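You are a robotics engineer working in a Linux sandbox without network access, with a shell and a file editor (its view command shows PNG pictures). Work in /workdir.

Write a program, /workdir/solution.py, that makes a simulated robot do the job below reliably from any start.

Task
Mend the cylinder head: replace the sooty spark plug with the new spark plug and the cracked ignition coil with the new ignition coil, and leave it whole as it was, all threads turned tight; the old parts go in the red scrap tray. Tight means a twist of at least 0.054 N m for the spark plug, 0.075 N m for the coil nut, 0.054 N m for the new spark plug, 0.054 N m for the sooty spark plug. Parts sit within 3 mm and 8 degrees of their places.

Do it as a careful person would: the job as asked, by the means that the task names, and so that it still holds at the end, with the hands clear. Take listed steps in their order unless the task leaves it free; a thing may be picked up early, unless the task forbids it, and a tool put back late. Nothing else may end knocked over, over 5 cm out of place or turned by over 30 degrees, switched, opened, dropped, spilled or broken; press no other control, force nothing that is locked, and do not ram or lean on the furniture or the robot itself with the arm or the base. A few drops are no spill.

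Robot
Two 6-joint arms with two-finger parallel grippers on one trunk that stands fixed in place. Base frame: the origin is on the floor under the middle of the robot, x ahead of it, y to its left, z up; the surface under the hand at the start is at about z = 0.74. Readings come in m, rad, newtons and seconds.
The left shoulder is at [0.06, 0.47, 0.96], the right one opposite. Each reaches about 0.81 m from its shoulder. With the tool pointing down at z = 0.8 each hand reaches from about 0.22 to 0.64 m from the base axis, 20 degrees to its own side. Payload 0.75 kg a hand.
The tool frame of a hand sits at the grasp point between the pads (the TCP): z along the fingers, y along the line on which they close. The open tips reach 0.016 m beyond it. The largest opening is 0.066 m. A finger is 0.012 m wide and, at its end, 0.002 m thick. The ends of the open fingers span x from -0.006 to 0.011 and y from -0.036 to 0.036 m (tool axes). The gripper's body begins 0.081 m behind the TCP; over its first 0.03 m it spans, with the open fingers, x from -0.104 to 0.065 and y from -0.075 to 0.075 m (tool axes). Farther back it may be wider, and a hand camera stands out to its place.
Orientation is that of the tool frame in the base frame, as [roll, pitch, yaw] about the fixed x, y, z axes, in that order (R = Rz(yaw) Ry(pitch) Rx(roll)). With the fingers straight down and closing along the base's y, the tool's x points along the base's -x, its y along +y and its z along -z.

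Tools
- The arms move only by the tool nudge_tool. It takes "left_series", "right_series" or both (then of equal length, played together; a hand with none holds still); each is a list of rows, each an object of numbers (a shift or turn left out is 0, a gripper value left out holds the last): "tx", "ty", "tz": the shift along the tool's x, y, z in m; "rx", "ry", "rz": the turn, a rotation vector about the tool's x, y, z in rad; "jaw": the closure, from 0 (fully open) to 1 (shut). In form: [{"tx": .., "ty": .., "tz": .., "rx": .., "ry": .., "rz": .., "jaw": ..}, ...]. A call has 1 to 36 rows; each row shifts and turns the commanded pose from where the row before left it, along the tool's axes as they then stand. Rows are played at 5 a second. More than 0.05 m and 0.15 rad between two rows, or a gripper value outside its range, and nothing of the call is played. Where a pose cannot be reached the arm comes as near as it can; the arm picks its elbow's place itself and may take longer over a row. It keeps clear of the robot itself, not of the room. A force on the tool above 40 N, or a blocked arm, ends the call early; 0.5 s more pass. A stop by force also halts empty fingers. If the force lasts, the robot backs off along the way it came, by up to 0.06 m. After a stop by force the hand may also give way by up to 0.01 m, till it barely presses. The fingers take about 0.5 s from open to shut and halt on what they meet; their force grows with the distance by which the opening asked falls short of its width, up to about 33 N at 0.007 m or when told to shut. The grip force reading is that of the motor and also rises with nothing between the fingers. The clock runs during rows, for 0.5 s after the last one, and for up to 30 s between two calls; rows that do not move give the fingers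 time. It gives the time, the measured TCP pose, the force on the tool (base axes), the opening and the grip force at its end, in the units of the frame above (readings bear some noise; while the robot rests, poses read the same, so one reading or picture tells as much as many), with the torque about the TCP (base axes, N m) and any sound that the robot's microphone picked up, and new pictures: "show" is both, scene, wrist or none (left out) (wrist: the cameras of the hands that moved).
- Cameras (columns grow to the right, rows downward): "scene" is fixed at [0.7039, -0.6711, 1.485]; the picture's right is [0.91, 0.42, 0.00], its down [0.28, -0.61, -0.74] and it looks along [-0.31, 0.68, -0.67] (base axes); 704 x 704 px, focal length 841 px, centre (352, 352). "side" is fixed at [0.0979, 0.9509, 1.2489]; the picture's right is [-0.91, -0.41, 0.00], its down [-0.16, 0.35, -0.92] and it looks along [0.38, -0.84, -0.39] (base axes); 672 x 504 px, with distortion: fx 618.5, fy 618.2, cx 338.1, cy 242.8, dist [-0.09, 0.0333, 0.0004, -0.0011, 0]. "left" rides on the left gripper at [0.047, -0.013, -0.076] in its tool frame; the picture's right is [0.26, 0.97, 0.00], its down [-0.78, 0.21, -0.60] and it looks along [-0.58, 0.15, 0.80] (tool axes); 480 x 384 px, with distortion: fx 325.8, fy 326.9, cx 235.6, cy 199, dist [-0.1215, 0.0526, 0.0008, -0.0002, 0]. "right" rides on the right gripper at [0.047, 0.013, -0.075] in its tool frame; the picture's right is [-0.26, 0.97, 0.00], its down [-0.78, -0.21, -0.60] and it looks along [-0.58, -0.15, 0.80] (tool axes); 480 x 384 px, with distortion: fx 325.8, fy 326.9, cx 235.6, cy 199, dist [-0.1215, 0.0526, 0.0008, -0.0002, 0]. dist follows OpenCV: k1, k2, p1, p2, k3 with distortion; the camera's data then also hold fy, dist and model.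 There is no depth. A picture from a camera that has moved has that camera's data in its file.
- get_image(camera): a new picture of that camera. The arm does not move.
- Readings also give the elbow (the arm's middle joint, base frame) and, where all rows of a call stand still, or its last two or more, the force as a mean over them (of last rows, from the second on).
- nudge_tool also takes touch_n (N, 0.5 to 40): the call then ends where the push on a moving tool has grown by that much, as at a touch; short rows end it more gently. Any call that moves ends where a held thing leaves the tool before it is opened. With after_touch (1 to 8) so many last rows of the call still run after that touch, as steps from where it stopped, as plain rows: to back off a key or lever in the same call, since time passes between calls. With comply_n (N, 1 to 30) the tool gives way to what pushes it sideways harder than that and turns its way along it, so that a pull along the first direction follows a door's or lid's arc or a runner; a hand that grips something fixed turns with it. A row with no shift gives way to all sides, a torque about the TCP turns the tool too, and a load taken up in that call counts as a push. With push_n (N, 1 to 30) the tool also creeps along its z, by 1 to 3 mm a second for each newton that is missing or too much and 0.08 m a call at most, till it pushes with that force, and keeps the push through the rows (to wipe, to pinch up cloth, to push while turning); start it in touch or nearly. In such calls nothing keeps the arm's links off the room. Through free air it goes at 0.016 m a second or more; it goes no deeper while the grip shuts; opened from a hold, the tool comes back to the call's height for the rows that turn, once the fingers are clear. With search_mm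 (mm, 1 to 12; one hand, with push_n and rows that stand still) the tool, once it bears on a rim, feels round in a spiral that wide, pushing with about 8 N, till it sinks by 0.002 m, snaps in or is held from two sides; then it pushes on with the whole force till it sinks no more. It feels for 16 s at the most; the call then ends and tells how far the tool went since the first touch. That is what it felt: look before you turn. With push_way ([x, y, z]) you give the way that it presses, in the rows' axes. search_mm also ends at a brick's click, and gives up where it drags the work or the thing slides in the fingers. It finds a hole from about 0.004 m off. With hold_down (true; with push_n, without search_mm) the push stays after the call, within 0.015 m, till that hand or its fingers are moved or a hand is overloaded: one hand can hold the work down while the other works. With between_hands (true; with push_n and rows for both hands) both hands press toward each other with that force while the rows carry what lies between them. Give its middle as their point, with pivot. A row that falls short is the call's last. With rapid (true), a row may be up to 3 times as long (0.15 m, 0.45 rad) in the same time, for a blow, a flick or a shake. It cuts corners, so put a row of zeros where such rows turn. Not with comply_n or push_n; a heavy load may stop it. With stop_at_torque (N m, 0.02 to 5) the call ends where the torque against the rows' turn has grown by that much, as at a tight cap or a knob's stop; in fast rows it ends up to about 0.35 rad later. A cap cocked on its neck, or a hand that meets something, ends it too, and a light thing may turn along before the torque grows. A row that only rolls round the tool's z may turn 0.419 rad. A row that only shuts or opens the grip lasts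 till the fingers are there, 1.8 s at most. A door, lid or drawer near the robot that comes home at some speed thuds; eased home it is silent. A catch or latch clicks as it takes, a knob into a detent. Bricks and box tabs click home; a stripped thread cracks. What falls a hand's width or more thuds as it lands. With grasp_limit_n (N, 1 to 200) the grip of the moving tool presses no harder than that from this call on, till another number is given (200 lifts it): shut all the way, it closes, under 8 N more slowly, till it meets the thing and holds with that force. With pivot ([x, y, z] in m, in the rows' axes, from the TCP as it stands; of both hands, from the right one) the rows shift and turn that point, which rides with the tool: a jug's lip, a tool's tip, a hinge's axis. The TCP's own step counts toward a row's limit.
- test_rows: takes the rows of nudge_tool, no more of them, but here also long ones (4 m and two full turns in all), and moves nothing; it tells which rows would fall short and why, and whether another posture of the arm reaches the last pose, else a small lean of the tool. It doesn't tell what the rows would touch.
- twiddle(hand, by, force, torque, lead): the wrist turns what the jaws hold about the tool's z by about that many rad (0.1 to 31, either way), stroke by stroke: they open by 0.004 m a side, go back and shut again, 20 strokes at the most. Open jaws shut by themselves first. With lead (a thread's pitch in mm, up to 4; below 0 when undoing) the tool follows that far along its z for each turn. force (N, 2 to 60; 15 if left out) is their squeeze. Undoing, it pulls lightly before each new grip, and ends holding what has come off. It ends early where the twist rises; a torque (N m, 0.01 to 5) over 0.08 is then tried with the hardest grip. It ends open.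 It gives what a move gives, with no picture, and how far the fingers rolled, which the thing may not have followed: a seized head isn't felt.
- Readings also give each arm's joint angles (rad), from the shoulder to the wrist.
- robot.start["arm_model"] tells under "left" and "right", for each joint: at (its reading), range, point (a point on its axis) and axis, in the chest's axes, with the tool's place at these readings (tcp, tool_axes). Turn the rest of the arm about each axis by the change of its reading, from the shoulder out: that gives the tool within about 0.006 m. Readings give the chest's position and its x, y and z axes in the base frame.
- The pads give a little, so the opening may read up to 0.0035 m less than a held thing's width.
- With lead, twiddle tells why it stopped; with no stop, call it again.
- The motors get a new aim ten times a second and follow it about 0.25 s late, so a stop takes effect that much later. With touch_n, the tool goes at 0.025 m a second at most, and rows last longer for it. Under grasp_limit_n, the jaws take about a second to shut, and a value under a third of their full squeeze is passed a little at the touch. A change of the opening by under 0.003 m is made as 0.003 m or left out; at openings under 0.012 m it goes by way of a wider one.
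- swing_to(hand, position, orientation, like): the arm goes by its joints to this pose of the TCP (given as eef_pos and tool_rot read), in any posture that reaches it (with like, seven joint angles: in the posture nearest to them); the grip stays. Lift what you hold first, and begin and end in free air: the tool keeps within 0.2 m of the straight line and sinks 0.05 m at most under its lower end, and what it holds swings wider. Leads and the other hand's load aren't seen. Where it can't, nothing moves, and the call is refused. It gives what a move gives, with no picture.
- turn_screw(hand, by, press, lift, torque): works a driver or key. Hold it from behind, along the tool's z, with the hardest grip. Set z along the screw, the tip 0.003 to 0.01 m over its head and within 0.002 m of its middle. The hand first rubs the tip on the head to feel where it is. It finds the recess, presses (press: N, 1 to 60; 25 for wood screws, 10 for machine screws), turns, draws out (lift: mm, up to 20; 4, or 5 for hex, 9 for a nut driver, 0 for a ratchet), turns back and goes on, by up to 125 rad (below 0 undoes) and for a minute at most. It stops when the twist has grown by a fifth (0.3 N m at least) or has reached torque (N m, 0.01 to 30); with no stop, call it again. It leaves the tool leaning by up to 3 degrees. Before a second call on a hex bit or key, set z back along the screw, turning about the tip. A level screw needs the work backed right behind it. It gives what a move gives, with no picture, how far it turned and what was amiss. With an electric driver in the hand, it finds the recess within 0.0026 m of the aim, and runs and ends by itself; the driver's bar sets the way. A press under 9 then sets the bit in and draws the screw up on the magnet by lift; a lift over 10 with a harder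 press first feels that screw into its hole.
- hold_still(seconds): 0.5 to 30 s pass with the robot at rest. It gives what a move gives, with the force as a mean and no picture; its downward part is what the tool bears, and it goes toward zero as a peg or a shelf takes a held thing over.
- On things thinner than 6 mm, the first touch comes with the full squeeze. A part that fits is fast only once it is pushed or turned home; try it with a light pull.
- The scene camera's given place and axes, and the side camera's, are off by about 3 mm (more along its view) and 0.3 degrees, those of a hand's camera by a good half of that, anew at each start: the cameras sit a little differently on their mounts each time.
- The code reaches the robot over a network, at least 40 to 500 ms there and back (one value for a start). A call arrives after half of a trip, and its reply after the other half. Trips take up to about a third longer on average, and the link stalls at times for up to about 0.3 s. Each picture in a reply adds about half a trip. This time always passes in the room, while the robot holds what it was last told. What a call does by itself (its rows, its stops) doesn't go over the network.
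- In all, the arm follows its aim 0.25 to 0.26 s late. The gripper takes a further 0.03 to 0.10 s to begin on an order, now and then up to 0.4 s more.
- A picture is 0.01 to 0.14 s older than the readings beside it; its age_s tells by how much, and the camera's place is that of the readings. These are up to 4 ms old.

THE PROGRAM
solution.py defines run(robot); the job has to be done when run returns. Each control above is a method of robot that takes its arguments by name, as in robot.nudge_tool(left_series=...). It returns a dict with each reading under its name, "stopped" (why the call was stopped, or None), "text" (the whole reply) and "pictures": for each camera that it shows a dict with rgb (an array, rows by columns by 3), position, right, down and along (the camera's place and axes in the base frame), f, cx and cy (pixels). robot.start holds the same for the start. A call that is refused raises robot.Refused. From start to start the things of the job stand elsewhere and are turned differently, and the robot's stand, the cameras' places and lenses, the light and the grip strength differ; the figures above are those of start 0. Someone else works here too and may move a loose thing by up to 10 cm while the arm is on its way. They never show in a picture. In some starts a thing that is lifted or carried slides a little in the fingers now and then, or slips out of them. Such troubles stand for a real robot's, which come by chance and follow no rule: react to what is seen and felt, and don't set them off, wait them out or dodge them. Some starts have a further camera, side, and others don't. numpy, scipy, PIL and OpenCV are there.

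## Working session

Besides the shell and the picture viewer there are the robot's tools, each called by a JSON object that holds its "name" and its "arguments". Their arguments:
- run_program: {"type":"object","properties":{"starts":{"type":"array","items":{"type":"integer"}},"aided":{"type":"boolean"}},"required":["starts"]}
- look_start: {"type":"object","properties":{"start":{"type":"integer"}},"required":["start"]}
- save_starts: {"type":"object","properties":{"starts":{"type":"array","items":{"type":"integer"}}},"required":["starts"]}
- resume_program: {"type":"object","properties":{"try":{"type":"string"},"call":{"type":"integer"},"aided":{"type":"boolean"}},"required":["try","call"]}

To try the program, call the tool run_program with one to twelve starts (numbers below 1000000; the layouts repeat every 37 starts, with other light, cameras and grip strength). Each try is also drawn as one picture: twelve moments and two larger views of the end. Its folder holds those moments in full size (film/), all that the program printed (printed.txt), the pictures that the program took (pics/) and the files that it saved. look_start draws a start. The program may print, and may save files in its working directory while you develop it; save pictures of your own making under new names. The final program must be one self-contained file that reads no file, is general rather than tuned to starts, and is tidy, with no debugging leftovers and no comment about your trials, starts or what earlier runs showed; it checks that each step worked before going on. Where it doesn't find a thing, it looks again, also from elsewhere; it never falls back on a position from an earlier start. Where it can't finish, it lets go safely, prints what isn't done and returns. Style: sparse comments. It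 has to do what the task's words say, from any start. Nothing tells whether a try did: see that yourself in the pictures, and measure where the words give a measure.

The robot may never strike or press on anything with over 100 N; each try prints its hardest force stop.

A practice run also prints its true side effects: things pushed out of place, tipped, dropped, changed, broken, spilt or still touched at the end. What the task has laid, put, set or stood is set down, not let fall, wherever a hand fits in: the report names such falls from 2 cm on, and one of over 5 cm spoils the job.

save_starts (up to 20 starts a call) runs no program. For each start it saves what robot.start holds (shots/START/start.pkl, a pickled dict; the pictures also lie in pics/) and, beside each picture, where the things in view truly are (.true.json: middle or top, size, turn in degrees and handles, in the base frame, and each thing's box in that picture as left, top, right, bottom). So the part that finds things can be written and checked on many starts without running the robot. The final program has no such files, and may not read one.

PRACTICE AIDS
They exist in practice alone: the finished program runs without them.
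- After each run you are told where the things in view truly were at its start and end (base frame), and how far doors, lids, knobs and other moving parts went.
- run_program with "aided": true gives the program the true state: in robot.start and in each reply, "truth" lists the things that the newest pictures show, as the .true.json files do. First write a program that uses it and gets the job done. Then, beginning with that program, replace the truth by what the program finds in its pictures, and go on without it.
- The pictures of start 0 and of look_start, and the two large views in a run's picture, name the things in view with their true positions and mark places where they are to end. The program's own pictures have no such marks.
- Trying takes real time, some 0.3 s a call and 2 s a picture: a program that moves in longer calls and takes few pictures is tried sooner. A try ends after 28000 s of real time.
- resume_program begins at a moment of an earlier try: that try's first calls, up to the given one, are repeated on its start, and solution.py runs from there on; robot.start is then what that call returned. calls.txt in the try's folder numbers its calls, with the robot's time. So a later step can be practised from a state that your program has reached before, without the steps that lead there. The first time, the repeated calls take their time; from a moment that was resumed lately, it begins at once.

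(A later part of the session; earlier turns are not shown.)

{"name": "run_program", "arguments": {"starts": [7037,7038,7039,7040,7041,7042,7043,7044,7045,7046,7047,7048]}}

```text
start 7037: the program ran to its end; ended at 819 s after 304 calls; force stops 0; side effects: none; picture: runs/033_start7037/film.png
truly, at the start (base frame, m): cylinder head middle [0.405, -0.055, 0.814], turned -90.0 degrees; spark plug middle [0.383, 0.027, 0.834], turned -90.0 degrees; ignition coil middle [0.378, 0.024, 0.871], turned -90.0 degrees; coil nut middle [0.352, 0.005, 0.886], turned -90.0 degrees; spark plug middle [0.383, -0.055, 0.834], turned -90.0 degrees; ignition coil middle [0.378, -0.058, 0.871], turned -90.0 degrees; coil nut middle [0.352, -0.077, 0.886], turned -90.0 degrees; new spark plug middle [0.473, -0.294, 0.781], turned -123.0 degrees; new ignition coil middle [0.433, -0.348, 0.778], turned -123.0 degrees; coil nut middle [0.352, -0.159, 0.886], turned -90.0 degrees; sooty spark plug middle [0.383, -0.137, 0.834], turned -90.0 degrees; cracked ignition coil middle [0.378, -0.14, 0.871], turned -90.0 degrees; red scrap tray top [0.34, 0.225, 0.744], turned -90.0 degrees; red scrap tray middle [0.34, 0.225, 0.755], turned -90.0 degrees; spares block middle [0.454, -0.325, 0.754], turned -123.0 degrees
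truly, at the end (base frame, m): cylinder head middle [0.405, -0.055, 0.814], turned -90.0 degrees; spark plug middle [0.383, 0.027, 0.834], turned -90.0 degrees; ignition coil middle [0.378, 0.024, 0.871], turned -90.0 degrees; coil nut middle [0.352, 0.005, 0.886], turned -90.0 degrees; spark plug middle [0.383, -0.055, 0.834], turned -90.0 degrees; ignition coil middle [0.378, -0.058, 0.871], turned -90.0 degrees; coil nut middle [0.352, -0.077, 0.886], turned -90.0 degrees; new spark plug middle [0.383, -0.137, 0.834], turned -82.0 degrees; new ignition coil middle [0.378, -0.14, 0.871], turned -90.0 degrees; coil nut middle [0.352, -0.159, 0.886], turned 118.0 degrees; sooty spark plug middle [0.345, 0.193, 0.751], turned 45.0 degrees; cracked ignition coil middle [0.343, 0.26, 0.76], turned -126.0 degrees; red scrap tray top [0.338, 0.223, 0.744], turned -90.0 degrees; spares block middle [0.452, -0.326, 0.754], turned -123.0 degrees; red scrap tray middle [0.338, 0.223, 0.755], turned -90.0 degrees; leaflet middle [0.654, 0.309, 0.873], turned -85.0 degrees
Mishap: the coil nut is not where it was
Done: the new spark plug and coil are fitted, the threads are tight, and the old parts lie in the tray.

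start 7038: the program ran to its end; ended at 750 s after 302 calls; force stops 0; side effects: none; picture: runs/033_start7038/film.png
truly, at the start (base frame, m): cylinder head middle [0.405, 0.045, 0.814], turned -90.0 degrees; spark plug middle [0.383, 0.127, 0.834], turned -90.0 degrees; ignition coil middle [0.378, 0.124, 0.871], turned -90.0 degrees; coil nut middle [0.352, 0.105, 0.886], turned -90.0 degrees; spark plug middle [0.383, 0.045, 0.834], turned -90.0 degrees; ignition coil middle [0.378, 0.042, 0.871], turned -90.0 degrees; coil nut middle [0.352, 0.023, 0.886], turned -90.0 degrees; new spark plug middle [0.435, -0.151, 0.781], turned -117.0 degrees; new ignition coil middle [0.4, -0.208, 0.778], turned -117.0 degrees; coil nut middle [0.352, -0.059, 0.886], turned -90.0 degrees; sooty spark plug middle [0.383, -0.037, 0.834], turned -90.0 degrees; cracked ignition coil middle [0.378, -0.04, 0.871], turned -90.0 degrees; red scrap tray top [0.34, 0.325, 0.744], turned -90.0 degrees; red scrap tray middle [0.34, 0.325, 0.755], turned -90.0 degrees; leaflet middle [0.603, 0.409, 0.873], turned -96.0 degrees; spares block middle [0.418, -0.183, 0.754], turned -117.0 degrees
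truly, at the end (base frame, m): cylinder head middle [0.405, 0.045, 0.814], turned -90.0 degrees; spark plug middle [0.383, 0.127, 0.834], turned -90.0 degrees; ignition coil middle [0.378, 0.124, 0.871], turned -90.0 degrees; coil nut middle [0.352, 0.105, 0.886], turned -90.0 degrees; spark plug middle [0.383, 0.045, 0.834], turned -90.0 degrees; ignition coil middle [0.378, 0.042, 0.871], turned -90.0 degrees; coil nut middle [0.352, 0.023, 0.886], turned -90.0 degrees; new spark plug middle [0.383, -0.037, 0.834], turned -66.0 degrees; new ignition coil middle [0.378, -0.04, 0.871], turned -90.0 degrees; coil nut middle [0.352, -0.059, 0.886], turned -58.0 degrees; sooty spark plug middle [0.342, 0.287, 0.751], turned 42.0 degrees; cracked ignition coil middle [0.345, 0.362, 0.76], turned -112.0 degrees; red scrap tray top [0.34, 0.325, 0.744], turned -90.0 degrees; red scrap tray middle [0.34, 0.325, 0.755], turned -90.0 degrees; leaflet middle [0.603, 0.409, 0.873], turned -96.0 degrees; spares block middle [0.417, -0.184, 0.754], turned -117.0 degrees
Done: the new spark plug and coil are fitted, the threads are tight, and the old parts lie in the tray.

start 7039: the program ran to its end; ended at 808 s after 299 calls; force stops 0; side effects: none; picture: runs/033_start7039/film.png
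truly, at the start (base frame, m): cylinder head middle [0.455, -0.005, 0.814], turned -90.0 degrees; spark plug middle [0.433, 0.077, 0.834], turned -90.0 degrees; ignition coil middle [0.428, 0.074, 0.871], turned -90.0 degrees; coil nut middle [0.402, 0.055, 0.886], turned -90.0 degrees; spark plug middle [0.433, -0.005, 0.834], turned -90.0 degrees; ignition coil middle [0.428, -0.008, 0.871], turned -90.0 degrees; coil nut middle [0.402, -0.027, 0.886], turned -90.0 degrees; new spark plug middle [0.317, -0.207, 0.781], turned -83.0 degrees; new ignition coil middle [0.32, -0.274, 0.778], turned -83.0 degrees; coil nut middle [0.402, -0.109, 0.886], turned -90.0 degrees; sooty spark plug middle [0.433, -0.087, 0.834], turned -90.0 degrees; cracked ignition coil middle [0.428, -0.09, 0.871], turned -90.0 degrees; red scrap tray top [0.39, 0.275, 0.744], turned -90.0 degrees; red scrap tray middle [0.39, 0.275, 0.755], turned -90.0 degrees; spares block middle [0.321, -0.242, 0.754], turned -83.0 degrees; leaflet middle [0.693, 0.269, 0.873], turned -82.0 degrees
truly, at the end (base frame, m): cylinder head middle [0.455, -0.005, 0.814], turned -90.0 degrees; spark plug middle [0.433, 0.077, 0.834], turned -90.0 degrees; ignition coil middle [0.428, 0.074, 0.871], turned -90.0 degrees; coil nut middle [0.402, 0.055, 0.886], turned -90.0 degrees; spark plug middle [0.433, -0.005, 0.834], turned -90.0 degrees; ignition coil middle [0.428, -0.008, 0.871], turned -90.0 degrees; coil nut middle [0.402, -0.027, 0.886], turned -90.0 degrees; new spark plug middle [0.433, -0.087, 0.834], turned -35.0 degrees; new ignition coil middle [0.428, -0.09, 0.871], turned -90.0 degrees; coil nut middle [0.402, -0.109, 0.886], turned -55.0 degrees; sooty spark plug middle [0.394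, 0.237, 0.751], turned 54.0 degrees; cracked ignition coil middle [0.392, 0.313, 0.76], turned -118.0 degrees; red scrap tray top [0.39, 0.275, 0.744], turned -90.0 degrees; red scrap tray middle [0.39, 0.275, 0.755], turned -90.0 degrees; spares block middle [0.32, -0.244, 0.754], turned -83.0 degrees
Done: the new spark plug and coil are fitted, the threads are tight, and the old parts lie in the tray.

start 7040: the program ran to its end; ended at 733 s after 294 calls; force stops 0; side effects: none; picture: runs/033_start7040/film.png
truly, at the start (base frame, m): cylinder head middle [0.405, -0.155, 0.814], turned -90.0 degrees; spark plug middle [0.383, -0.073, 0.834], turned -90.0 degrees; ignition coil middle [0.378, -0.076, 0.871], turned -90.0 degrees; coil nut middle [0.352, -0.095, 0.886], turned -90.0 degrees; spark plug middle [0.383, -0.155, 0.834], turned -90.0 degrees; ignition coil middle [0.378, -0.158, 0.871], turned -90.0 degrees; coil nut middle [0.352, -0.177, 0.886], turned -90.0 degrees; new spark plug middle [0.393, -0.34, 0.781], turned -114.0 degrees; new ignition coil middle [0.362, -0.399, 0.778], turned -114.0 degrees; coil nut middle [0.352, -0.259, 0.886], turned -90.0 degrees; sooty spark plug middle [0.383, -0.237, 0.834], turned -90.0 degrees; cracked ignition coil middle [0.378, -0.24, 0.871], turned -90.0 degrees; red scrap tray top [0.34, 0.125, 0.744], turned -90.0 degrees; red scrap tray middle [0.34, 0.125, 0.755], turned -90.0 degrees; spares block middle [0.379, -0.373, 0.754], turned -114.0 degrees; leaflet middle [0.637, 0.187, 0.873], turned -80.0 degrees
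truly, at the end (base frame, m): cylinder head middle [0.405, -0.155, 0.814], turned -90.0 degrees; spark plug middle [0.383, -0.073, 0.834], turned -90.0 degrees; ignition coil middle [0.378, -0.076, 0.871], turned -90.0 degrees; coil nut middle [0.352, -0.095, 0.886], turned -90.0 degrees; spark plug middle [0.383, -0.155, 0.834], turned -90.0 degrees; ignition coil middle [0.378, -0.158, 0.871], turned -90.0 degrees; coil nut middle [0.352, -0.177, 0.886], turned -90.0 degrees; new spark plug middle [0.383, -0.237, 0.834], turned -79.0 degrees; new ignition coil middle [0.378, -0.24, 0.871], turned -90.0 degrees; coil nut middle [0.352, -0.259, 0.886], turned -61.0 degrees; sooty spark plug middle [0.344, 0.089, 0.751], turned 36.0 degrees; cracked ignition coil middle [0.343, 0.159, 0.76], turned -138.0 degrees; red scrap tray top [0.34, 0.125, 0.744], turned -90.0 degrees; spares block middle [0.377, -0.374, 0.754], turned -114.0 degrees; red scrap tray middle [0.34, 0.125, 0.755], turned -90.0 degrees
Mishap: the coil nut slipped out of the fingers
Done: the new spark plug and coil are fitted, the threads are tight, and the old parts lie in the tray.

start 7041: the program ran to its end; ended at 820 s after 294 calls; force stops 0; side effects: none; picture: runs/033_start7041/film.png
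truly, at the start (base frame, m): cylinder head middle [0.405, -0.105, 0.814], turned -90.0 degrees; spark plug middle [0.383, -0.023, 0.834], turned -90.0 degrees; ignition coil middle [0.378, -0.026, 0.871], turned -90.0 degrees; coil nut middle [0.352, -0.045, 0.886], turned -90.0 degrees; spark plug middle [0.383, -0.105, 0.834], turned -90.0 degrees; ignition coil middle [0.378, -0.108, 0.871], turned -90.0 degrees; coil nut middle [0.352, -0.127, 0.886], turned -90.0 degrees; new spark plug middle [0.399, -0.346, 0.781], turned -55.0 degrees; new ignition coil middle [0.433, -0.403, 0.778], turned -55.0 degrees; coil nut middle [0.352, -0.209, 0.886], turned -90.0 degrees; sooty spark plug middle [0.383, -0.187, 0.834], turned -90.0 degrees; cracked ignition coil middle [0.378, -0.19, 0.871], turned -90.0 degrees; red scrap tray top [0.34, 0.175, 0.744], turned -90.0 degrees; red scrap tray middle [0.34, 0.175, 0.755], turned -90.0 degrees; spares block middle [0.42, -0.375, 0.754], turned -55.0 degrees; leaflet middle [0.593, 0.243, 0.873], turned -83.0 degrees
truly, at the end (base frame, m): cylinder head middle [0.405, -0.105, 0.814], turned -90.0 degrees; spark plug middle [0.383, -0.023, 0.834], turned -90.0 degrees; ignition coil middle [0.378, -0.026, 0.871], turned -90.0 degrees; coil nut middle [0.352, -0.045, 0.886], turned -90.0 degrees; spark plug middle [0.383, -0.105, 0.834], turned -90.0 degrees; ignition coil middle [0.378, -0.108, 0.871], turned -90.0 degrees; coil nut middle [0.352, -0.127, 0.886], turned -90.0 degrees; new spark plug middle [0.383, -0.187, 0.834], turned -11.0 degrees; new ignition coil middle [0.378, -0.19, 0.871], turned -90.0 degrees; coil nut middle [0.352, -0.209, 0.886], turned -61.0 degrees; sooty spark plug middle [0.342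, 0.14, 0.751], turned 41.0 degrees; cracked ignition coil middle [0.34, 0.218, 0.76], turned -132.0 degrees; red scrap tray top [0.34, 0.175, 0.744], turned -90.0 degrees; spares block middle [0.418, -0.376, 0.754], turned -56.0 degrees; leaflet middle [0.593, 0.243, 0.873], turned -83.0 degrees; red scrap tray middle [0.34, 0.175, 0.755], turned -90.0 degrees
Done: the new spark plug and coil are fitted, the threads are tight, and the old parts lie in the tray.

start 7042: the program ran to its end; ended at 761 s after 293 calls; force stops 0; side effects: none; picture: runs/033_start7042/film.png
truly, at the start (base frame, m): cylinder head middle [0.405, -0.055, 0.814], turned -90.0 degrees; spark plug middle [0.383, 0.027, 0.834], turned -90.0 degrees; ignition coil middle [0.378, 0.024, 0.871], turned -90.0 degrees; coil nut middle [0.352, 0.005, 0.886], turned -90.0 degrees; spark plug middle [0.383, -0.055, 0.834], turned -90.0 degrees; ignition coil middle [0.378, -0.058, 0.871], turned -90.0 degrees; coil nut middle [0.352, -0.077, 0.886], turned -90.0 degrees; new spark plug middle [0.459, -0.317, 0.781], turned -105.0 degrees; new ignition coil middle [0.437, -0.38, 0.778], turned -105.0 degrees; coil nut middle [0.352, -0.159, 0.886], turned -90.0 degrees; sooty spark plug middle [0.383, -0.137, 0.834], turned -90.0 degrees; cracked ignition coil middle [0.378, -0.14, 0.871], turned -90.0 degrees; red scrap tray top [0.34, 0.225, 0.744], turned -90.0 degrees; spares block middle [0.45, -0.352, 0.754], turned -105.0 degrees; red scrap tray middle [0.34, 0.225, 0.755], turned -90.0 degrees
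truly, at the end (base frame, m): cylinder head middle [0.405, -0.055, 0.814], turned -90.0 degrees; spark plug middle [0.383, 0.027, 0.834], turned -90.0 degrees; ignition coil middle [0.378, 0.024, 0.871], turned -90.0 degrees; coil nut middle [0.352, 0.005, 0.886], turned -90.0 degrees; spark plug middle [0.383, -0.055, 0.834], turned -90.0 degrees; ignition coil middle [0.378, -0.058, 0.871], turned -90.0 degrees; coil nut middle [0.352, -0.077, 0.886], turned -90.0 degrees; new spark plug middle [0.383, -0.137, 0.834], turned -59.0 degrees; new ignition coil middle [0.378, -0.14, 0.871], turned -90.0 degrees; coil nut middle [0.352, -0.159, 0.886], turned -3.0 degrees; sooty spark plug middle [0.338, 0.189, 0.751], turned 43.0 degrees; cracked ignition coil middle [0.343, 0.264, 0.76], turned -127.0 degrees; red scrap tray top [0.34, 0.225, 0.744], turned -90.0 degrees; spares block middle [0.448, -0.352, 0.754], turned -105.0 degrees; red scrap tray middle [0.34, 0.225, 0.755], turned -90.0 degrees; leaflet middle [0.607, 0.292, 0.873], turned -78.0 degrees
Mishap: the coil nut slipped out of the fingers
Done: the new spark plug and coil are fitted, the threads are tight, and the old parts lie in the tray.

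start 7043: the program ran to its end; ended at 747 s after 298 calls; force stops 0; side effects: none; picture: runs/033_start7043/film.png
truly, at the start (base frame, m): cylinder head middle [0.405, -0.055, 0.814], turned -90.0 degrees; spark plug middle [0.383, 0.027, 0.834], turned -90.0 degrees; ignition coil middle [0.378, 0.024, 0.871], turned -90.0 degrees; coil nut middle [0.352, 0.005, 0.886], turned -90.0 degrees; spark plug middle [0.383, -0.055, 0.834], turned -90.0 degrees; ignition coil middle [0.378, -0.058, 0.871], turned -90.0 degrees; coil nut middle [0.352, -0.077, 0.886], turned -90.0 degrees; new spark plug middle [0.418, -0.334, 0.781], turned -62.0 degrees; new ignition coil middle [0.445, -0.395, 0.778], turned -62.0 degrees; coil nut middle [0.352, -0.159, 0.886], turned -90.0 degrees; sooty spark plug middle [0.383, -0.137, 0.834], turned -90.0 degrees; cracked ignition coil middle [0.378, -0.14, 0.871], turned -90.0 degrees; red scrap tray top [0.34, 0.225, 0.744], turned -90.0 degrees; red scrap tray middle [0.34, 0.225, 0.755], turned -90.0 degrees; spares block middle [0.435, -0.365, 0.754], turned -62.0 degrees; leaflet middle [0.65, 0.172, 0.873], turned -94.0 degrees
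truly, at the end (base frame, m): cylinder head middle [0.405, -0.055, 0.814], turned -90.0 degrees; spark plug middle [0.383, 0.027, 0.834], turned -90.0 degrees; ignition coil middle [0.378, 0.024, 0.871], turned -90.0 degrees; coil nut middle [0.352, 0.005, 0.886], turned -90.0 degrees; spark plug middle [0.383, -0.055, 0.834], turned -90.0 degrees; ignition coil middle [0.378, -0.058, 0.871], turned -90.0 degrees; coil nut middle [0.352, -0.077, 0.886], turned -90.0 degrees; new spark plug middle [0.383, -0.137, 0.834], turned -16.0 degrees; new ignition coil middle [0.378, -0.14, 0.871], turned -89.0 degrees; coil nut middle [0.352, -0.159, 0.886], turned -58.0 degrees; sooty spark plug middle [0.351, 0.197, 0.751], turned 53.0 degrees; cracked ignition coil middle [0.345, 0.261, 0.76], turned -128.0 degrees; red scrap tray top [0.34, 0.225, 0.744], turned -90.0 degrees; spares block middle [0.434, -0.366, 0.754], turned -61.0 degrees; red scrap tray middle [0.34, 0.225, 0.755], turned -90.0 degrees
Done: the new spark plug and coil are fitted, the threads are tight, and the old parts lie in the tray.

start 7044: the program ran to its end; ended at 734 s after 286 calls; force stops 0; side effects: none; picture: runs/033_start7044/film.png
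truly, at the start (base frame, m): cylinder head middle [0.455, -0.005, 0.814], turned -90.0 degrees; spark plug middle [0.433, 0.077, 0.834], turned -90.0 degrees; ignition coil middle [0.428, 0.074, 0.871], turned -90.0 degrees; coil nut middle [0.402, 0.055, 0.886], turned -90.0 degrees; spark plug middle [0.433, -0.005, 0.834], turned -90.0 degrees; ignition coil middle [0.428, -0.008, 0.871], turned -90.0 degrees; coil nut middle [0.402, -0.027, 0.886], turned -90.0 degrees; new spark plug middle [0.474, -0.225, 0.781], turned -56.0 degrees; new ignition coil middle [0.506, -0.283, 0.778], turned -56.0 degrees; coil nut middle [0.402, -0.109, 0.886], turned -90.0 degrees; sooty spark plug middle [0.433, -0.087, 0.834], turned -90.0 degrees; cracked ignition coil middle [0.428, -0.09, 0.871], turned -90.0 degrees; red scrap tray top [0.39, 0.275, 0.744], turned -90.0 degrees; red scrap tray middle [0.39, 0.275, 0.755], turned -90.0 degrees; spares block middle [0.493, -0.255, 0.754], turned -56.0 degrees; leaflet middle [0.649, 0.271, 0.873], turned -76.0 degrees
truly, at the end (base frame, m): cylinder head middle [0.455, -0.005, 0.814], turned -90.0 degrees; spark plug middle [0.433, 0.077, 0.834], turned -90.0 degrees; ignition coil middle [0.428, 0.074, 0.871], turned -90.0 degrees; coil nut middle [0.402, 0.055, 0.886], turned -90.0 degrees; spark plug middle [0.433, -0.005, 0.834], turned -90.0 degrees; ignition coil middle [0.428, -0.008, 0.871], turned -90.0 degrees; coil nut middle [0.402, -0.027, 0.886], turned -90.0 degrees; new spark plug middle [0.433, -0.087, 0.834], turned -8.0 degrees; new ignition coil middle [0.428, -0.09, 0.871], turned -90.0 degrees; coil nut middle [0.402, -0.109, 0.886], turned -1.0 degrees; sooty spark plug middle [0.389,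 0.235, 0.751], turned 40.0 degrees; cracked ignition coil middle [0.396, 0.311, 0.76], turned -117.0 degrees; red scrap tray top [0.39, 0.275, 0.744], turned -90.0 degrees; red scrap tray middle [0.39, 0.275, 0.755], turned -90.0 degrees; spares block middle [0.492, -0.255, 0.754], turned -57.0 degrees; leaflet middle [0.649, 0.271, 0.873], turned -76.0 degrees
Done: the new spark plug and coil are fitted, the threads are tight, and the old parts lie in the tray.

start 7045: the program ran to its end; ended at 777 s after 306 calls; force stops 0; side effects: none; picture: runs/033_start7045/film.png
truly, at the start (base frame, m): cylinder head middle [0.405, -0.055, 0.814], turned -90.0 degrees; spark plug middle [0.383, 0.027, 0.834], turned -90.0 degrees; ignition coil middle [0.378, 0.024, 0.871], turned -90.0 degrees; coil nut middle [0.352, 0.005, 0.886], turned -90.0 degrees; spark plug middle [0.383, -0.055, 0.834], turned -90.0 degrees; ignition coil middle [0.378, -0.058, 0.871], turned -90.0 degrees; coil nut middle [0.352, -0.077, 0.886], turned -90.0 degrees; new spark plug middle [0.336, -0.308, 0.781], turned -61.0 degrees; new ignition coil middle [0.364, -0.368, 0.778], turned -61.0 degrees; coil nut middle [0.352, -0.159, 0.886], turned -90.0 degrees; sooty spark plug middle [0.383, -0.137, 0.834], turned -90.0 degrees; cracked ignition coil middle [0.378, -0.14, 0.871], turned -90.0 degrees; red scrap tray top [0.34, 0.225, 0.744], turned -90.0 degrees; spares block middle [0.354, -0.339, 0.754], turned -61.0 degrees; red scrap tray middle [0.34, 0.225, 0.755], turned -90.0 degrees
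truly, at the end (base frame, m): cylinder head middle [0.405, -0.055, 0.814], turned -90.0 degrees; spark plug middle [0.383, 0.027, 0.834], turned -90.0 degrees; ignition coil middle [0.378, 0.024, 0.871], turned -90.0 degrees; coil nut middle [0.352, 0.005, 0.886], turned -90.0 degrees; spark plug middle [0.383, -0.055, 0.834], turned -90.0 degrees; ignition coil middle [0.378, -0.058, 0.871], turned -90.0 degrees; coil nut middle [0.352, -0.077, 0.886], turned -90.0 degrees; new spark plug middle [0.383, -0.137, 0.834], turned -17.0 degrees; new ignition coil middle [0.378, -0.14, 0.871], turned -89.0 degrees; coil nut middle [0.352, -0.159, 0.886], turned -58.0 degrees; sooty spark plug middle [0.345, 0.193, 0.751], turned 48.0 degrees; cracked ignition coil middle [0.345, 0.263, 0.76], turned -127.0 degrees; red scrap tray top [0.34, 0.225, 0.744], turned -90.0 degrees; spares block middle [0.352, -0.34, 0.754], turned -62.0 degrees; red scrap tray middle [0.34, 0.225, 0.755], turned -90.0 degrees; leaflet middle [0.635, 0.265, 0.873], turned -86.0 degrees
Mishap: the cracked ignition coil slipped out of the fingers
Done: the new spark plug and coil are fitted, the threads are tight, and the old parts lie in the tray.

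start 7046: the program ran to its end; ended at 770 s after 295 calls; force stops 1, the hardest at 40 N; side effects: none; picture: runs/033_start7046/film.png
truly, at the start (base frame, m): cylinder head middle [0.405, -0.055, 0.814], turned -90.0 degrees; spark plug middle [0.383, 0.027, 0.834], turned -90.0 degrees; ignition coil middle [0.378, 0.024, 0.871], turned -90.0 degrees; coil nut middle [0.352, 0.005, 0.886], turned -90.0 degrees; spark plug middle [0.383, -0.055, 0.834], turned -90.0 degrees; ignition coil middle [0.378, -0.058, 0.871], turned -90.0 degrees; coil nut middle [0.352, -0.077, 0.886], turned -90.0 degrees; new spark plug middle [0.399, -0.24, 0.781], turned -99.0 degrees; new ignition coil middle [0.385, -0.305, 0.778], turned -99.0 degrees; coil nut middle [0.352, -0.159, 0.886], turned -90.0 degrees; sooty spark plug middle [0.383, -0.137, 0.834], turned -90.0 degrees; cracked ignition coil middle [0.378, -0.14, 0.871], turned -90.0 degrees; red scrap tray top [0.34, 0.225, 0.744], turned -90.0 degrees; red scrap tray middle [0.34, 0.225, 0.755], turned -90.0 degrees; spares block middle [0.394, -0.275, 0.754], turned -99.0 degrees; leaflet middle [0.586, 0.195, 0.873], turned -76.0 degrees
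truly, at the end (base frame, m): cylinder head middle [0.405, -0.055, 0.814], turned -90.0 degrees; spark plug middle [0.383, 0.027, 0.834], turned -90.0 degrees; ignition coil middle [0.378, 0.024, 0.871], turned -90.0 degrees; coil nut middle [0.352, 0.005, 0.886], turned -90.0 degrees; spark plug middle [0.383, -0.055, 0.834], turned -90.0 degrees; ignition coil middle [0.378, -0.058, 0.871], turned -90.0 degrees; coil nut middle [0.352, -0.077, 0.886], turned -90.0 degrees; new spark plug middle [0.383, -0.137, 0.834], turned -50.0 degrees; new ignition coil middle [0.378, -0.14, 0.871], turned -89.0 degrees; coil nut middle [0.352, -0.159, 0.886], turned -62.0 degrees; sooty spark plug middle [0.342, 0.191, 0.751], turned 46.0 degrees; cracked ignition coil middle [0.343, 0.264, 0.76], turned -126.0 degrees; red scrap tray top [0.34, 0.225, 0.744], turned -90.0 degrees; spares block middle [0.393, -0.276, 0.754], turned -99.0 degrees; red scrap tray middle [0.34, 0.225, 0.755], turned -90.0 degrees; leaflet middle [0.586, 0.195, 0.873], turned -76.0 degrees
Done: the new spark plug and coil are fitted, the threads are tight, and the old parts lie in the tray.

start 7047: the program ran to its end; ended at 837 s after 295 calls; force stops 0; side effects: none; picture: runs/033_start7047/film.png
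truly, at the start (base frame, m): cylinder head middle [0.405, -0.055, 0.814], turned -90.0 degrees; spark plug middle [0.383, 0.027, 0.834], turned -90.0 degrees; ignition coil middle [0.378, 0.024, 0.871], turned -90.0 degrees; coil nut middle [0.352, 0.005, 0.886], turned -90.0 degrees; spark plug middle [0.383, -0.055, 0.834], turned -90.0 degrees; ignition coil middle [0.378, -0.058, 0.871], turned -90.0 degrees; coil nut middle [0.352, -0.077, 0.886], turned -90.0 degrees; new spark plug middle [0.358, -0.329, 0.781], turned -70.0 degrees; new ignition coil middle [0.376, -0.393, 0.778], turned -70.0 degrees; coil nut middle [0.352, -0.159, 0.886], turned -90.0 degrees; sooty spark plug middle [0.383, -0.137, 0.834], turned -90.0 degrees; cracked ignition coil middle [0.378, -0.14, 0.871], turned -90.0 degrees; red scrap tray top [0.34, 0.225, 0.744], turned -90.0 degrees; red scrap tray middle [0.34, 0.225, 0.755], turned -90.0 degrees; leaflet middle [0.583, 0.294, 0.873], turned -104.0 degrees; spares block middle [0.37, -0.362, 0.754], turned -70.0 degrees
truly, at the end (base frame, m): cylinder head middle [0.405, -0.055, 0.814], turned -90.0 degrees; spark plug middle [0.383, 0.027, 0.834], turned -90.0 degrees; ignition coil middle [0.378, 0.024, 0.871], turned -90.0 degrees; coil nut middle [0.352, 0.005, 0.886], turned -90.0 degrees; spark plug middle [0.383, -0.055, 0.834], turned -90.0 degrees; ignition coil middle [0.378, -0.058, 0.871], turned -90.0 degrees; coil nut middle [0.352, -0.077, 0.886], turned -90.0 degrees; new spark plug middle [0.383, -0.137, 0.834], turned -30.0 degrees; new ignition coil middle [0.378, -0.14, 0.871], turned -90.0 degrees; coil nut middle [0.352, -0.159, 0.886], turned -59.0 degrees; sooty spark plug middle [0.343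, 0.191, 0.751], turned 44.0 degrees; cracked ignition coil middle [0.344, 0.264, 0.76], turned -128.0 degrees; red scrap tray top [0.34, 0.225, 0.744], turned -90.0 degrees; spares block middle [0.369, -0.363, 0.754], turned -69.0 degrees; leaflet middle [0.583, 0.294, 0.873], turned -104.0 degrees; red scrap tray middle [0.34, 0.225, 0.755], turned -90.0 degrees
Done: the new spark plug and coil are fitted, the threads are tight, and the old parts lie in the tray.

start 7048: the program ran to its end; ended at 757 s after 280 calls; force stops 0; side effects: none; picture: runs/033_start7048/film.png
truly, at the start (base frame, m): cylinder head middle [0.455, -0.005, 0.814], turned -90.0 degrees; spark plug middle [0.433, 0.077, 0.834], turned -90.0 degrees; ignition coil middle [0.428, 0.074, 0.871], turned -90.0 degrees; coil nut middle [0.402, 0.055, 0.886], turned -90.0 degrees; spark plug middle [0.433, -0.005, 0.834], turned -90.0 degrees; ignition coil middle [0.428, -0.008, 0.871], turned -90.0 degrees; coil nut middle [0.402, -0.027, 0.886], turned -90.0 degrees; new spark plug middle [0.31, -0.142, 0.781], turned -58.0 degrees; new ignition coil middle [0.341, -0.201, 0.778], turned -58.0 degrees; coil nut middle [0.402, -0.109, 0.886], turned -90.0 degrees; sooty spark plug middle [0.433, -0.087, 0.834], turned -90.0 degrees; cracked ignition coil middle [0.428, -0.09, 0.871], turned -90.0 degrees; red scrap tray top [0.39, 0.275, 0.744], turned -90.0 degrees; spares block middle [0.329, -0.172, 0.754], turned -58.0 degrees; red scrap tray middle [0.39, 0.275, 0.755], turned -90.0 degrees; leaflet middle [0.683, 0.232, 0.873], turned -93.0 degrees
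truly, at the end (base frame, m): cylinder head middle [0.455, -0.005, 0.814], turned -90.0 degrees; spark plug middle [0.433, 0.077, 0.834], turned -90.0 degrees; ignition coil middle [0.428, 0.074, 0.871], turned -90.0 degrees; coil nut middle [0.402, 0.055, 0.886], turned -90.0 degrees; spark plug middle [0.433, -0.005, 0.834], turned -90.0 degrees; ignition coil middle [0.428, -0.008, 0.871], turned -90.0 degrees; coil nut middle [0.402, -0.027, 0.886], turned -90.0 degrees; new spark plug middle [0.433, -0.087, 0.834], turned -10.0 degrees; new ignition coil middle [0.428, -0.09, 0.871], turned -89.0 degrees; coil nut middle [0.402, -0.109, 0.886], turned -54.0 degrees; sooty spark plug middle [0.388, 0.239, 0.751], turned 56.0 degrees; cracked ignition coil middle [0.391, 0.316, 0.76], turned -116.0 degrees; red scrap tray top [0.39, 0.275, 0.744], turned -90.0 degrees; red scrap tray middle [0.39, 0.275, 0.755], turned -90.0 degrees; spares block middle [0.328, -0.174, 0.754], turned -57.0 degrees
Done: the new spark plug and coil are fitted, the threads are tight, and the old parts lie in the tray.
```

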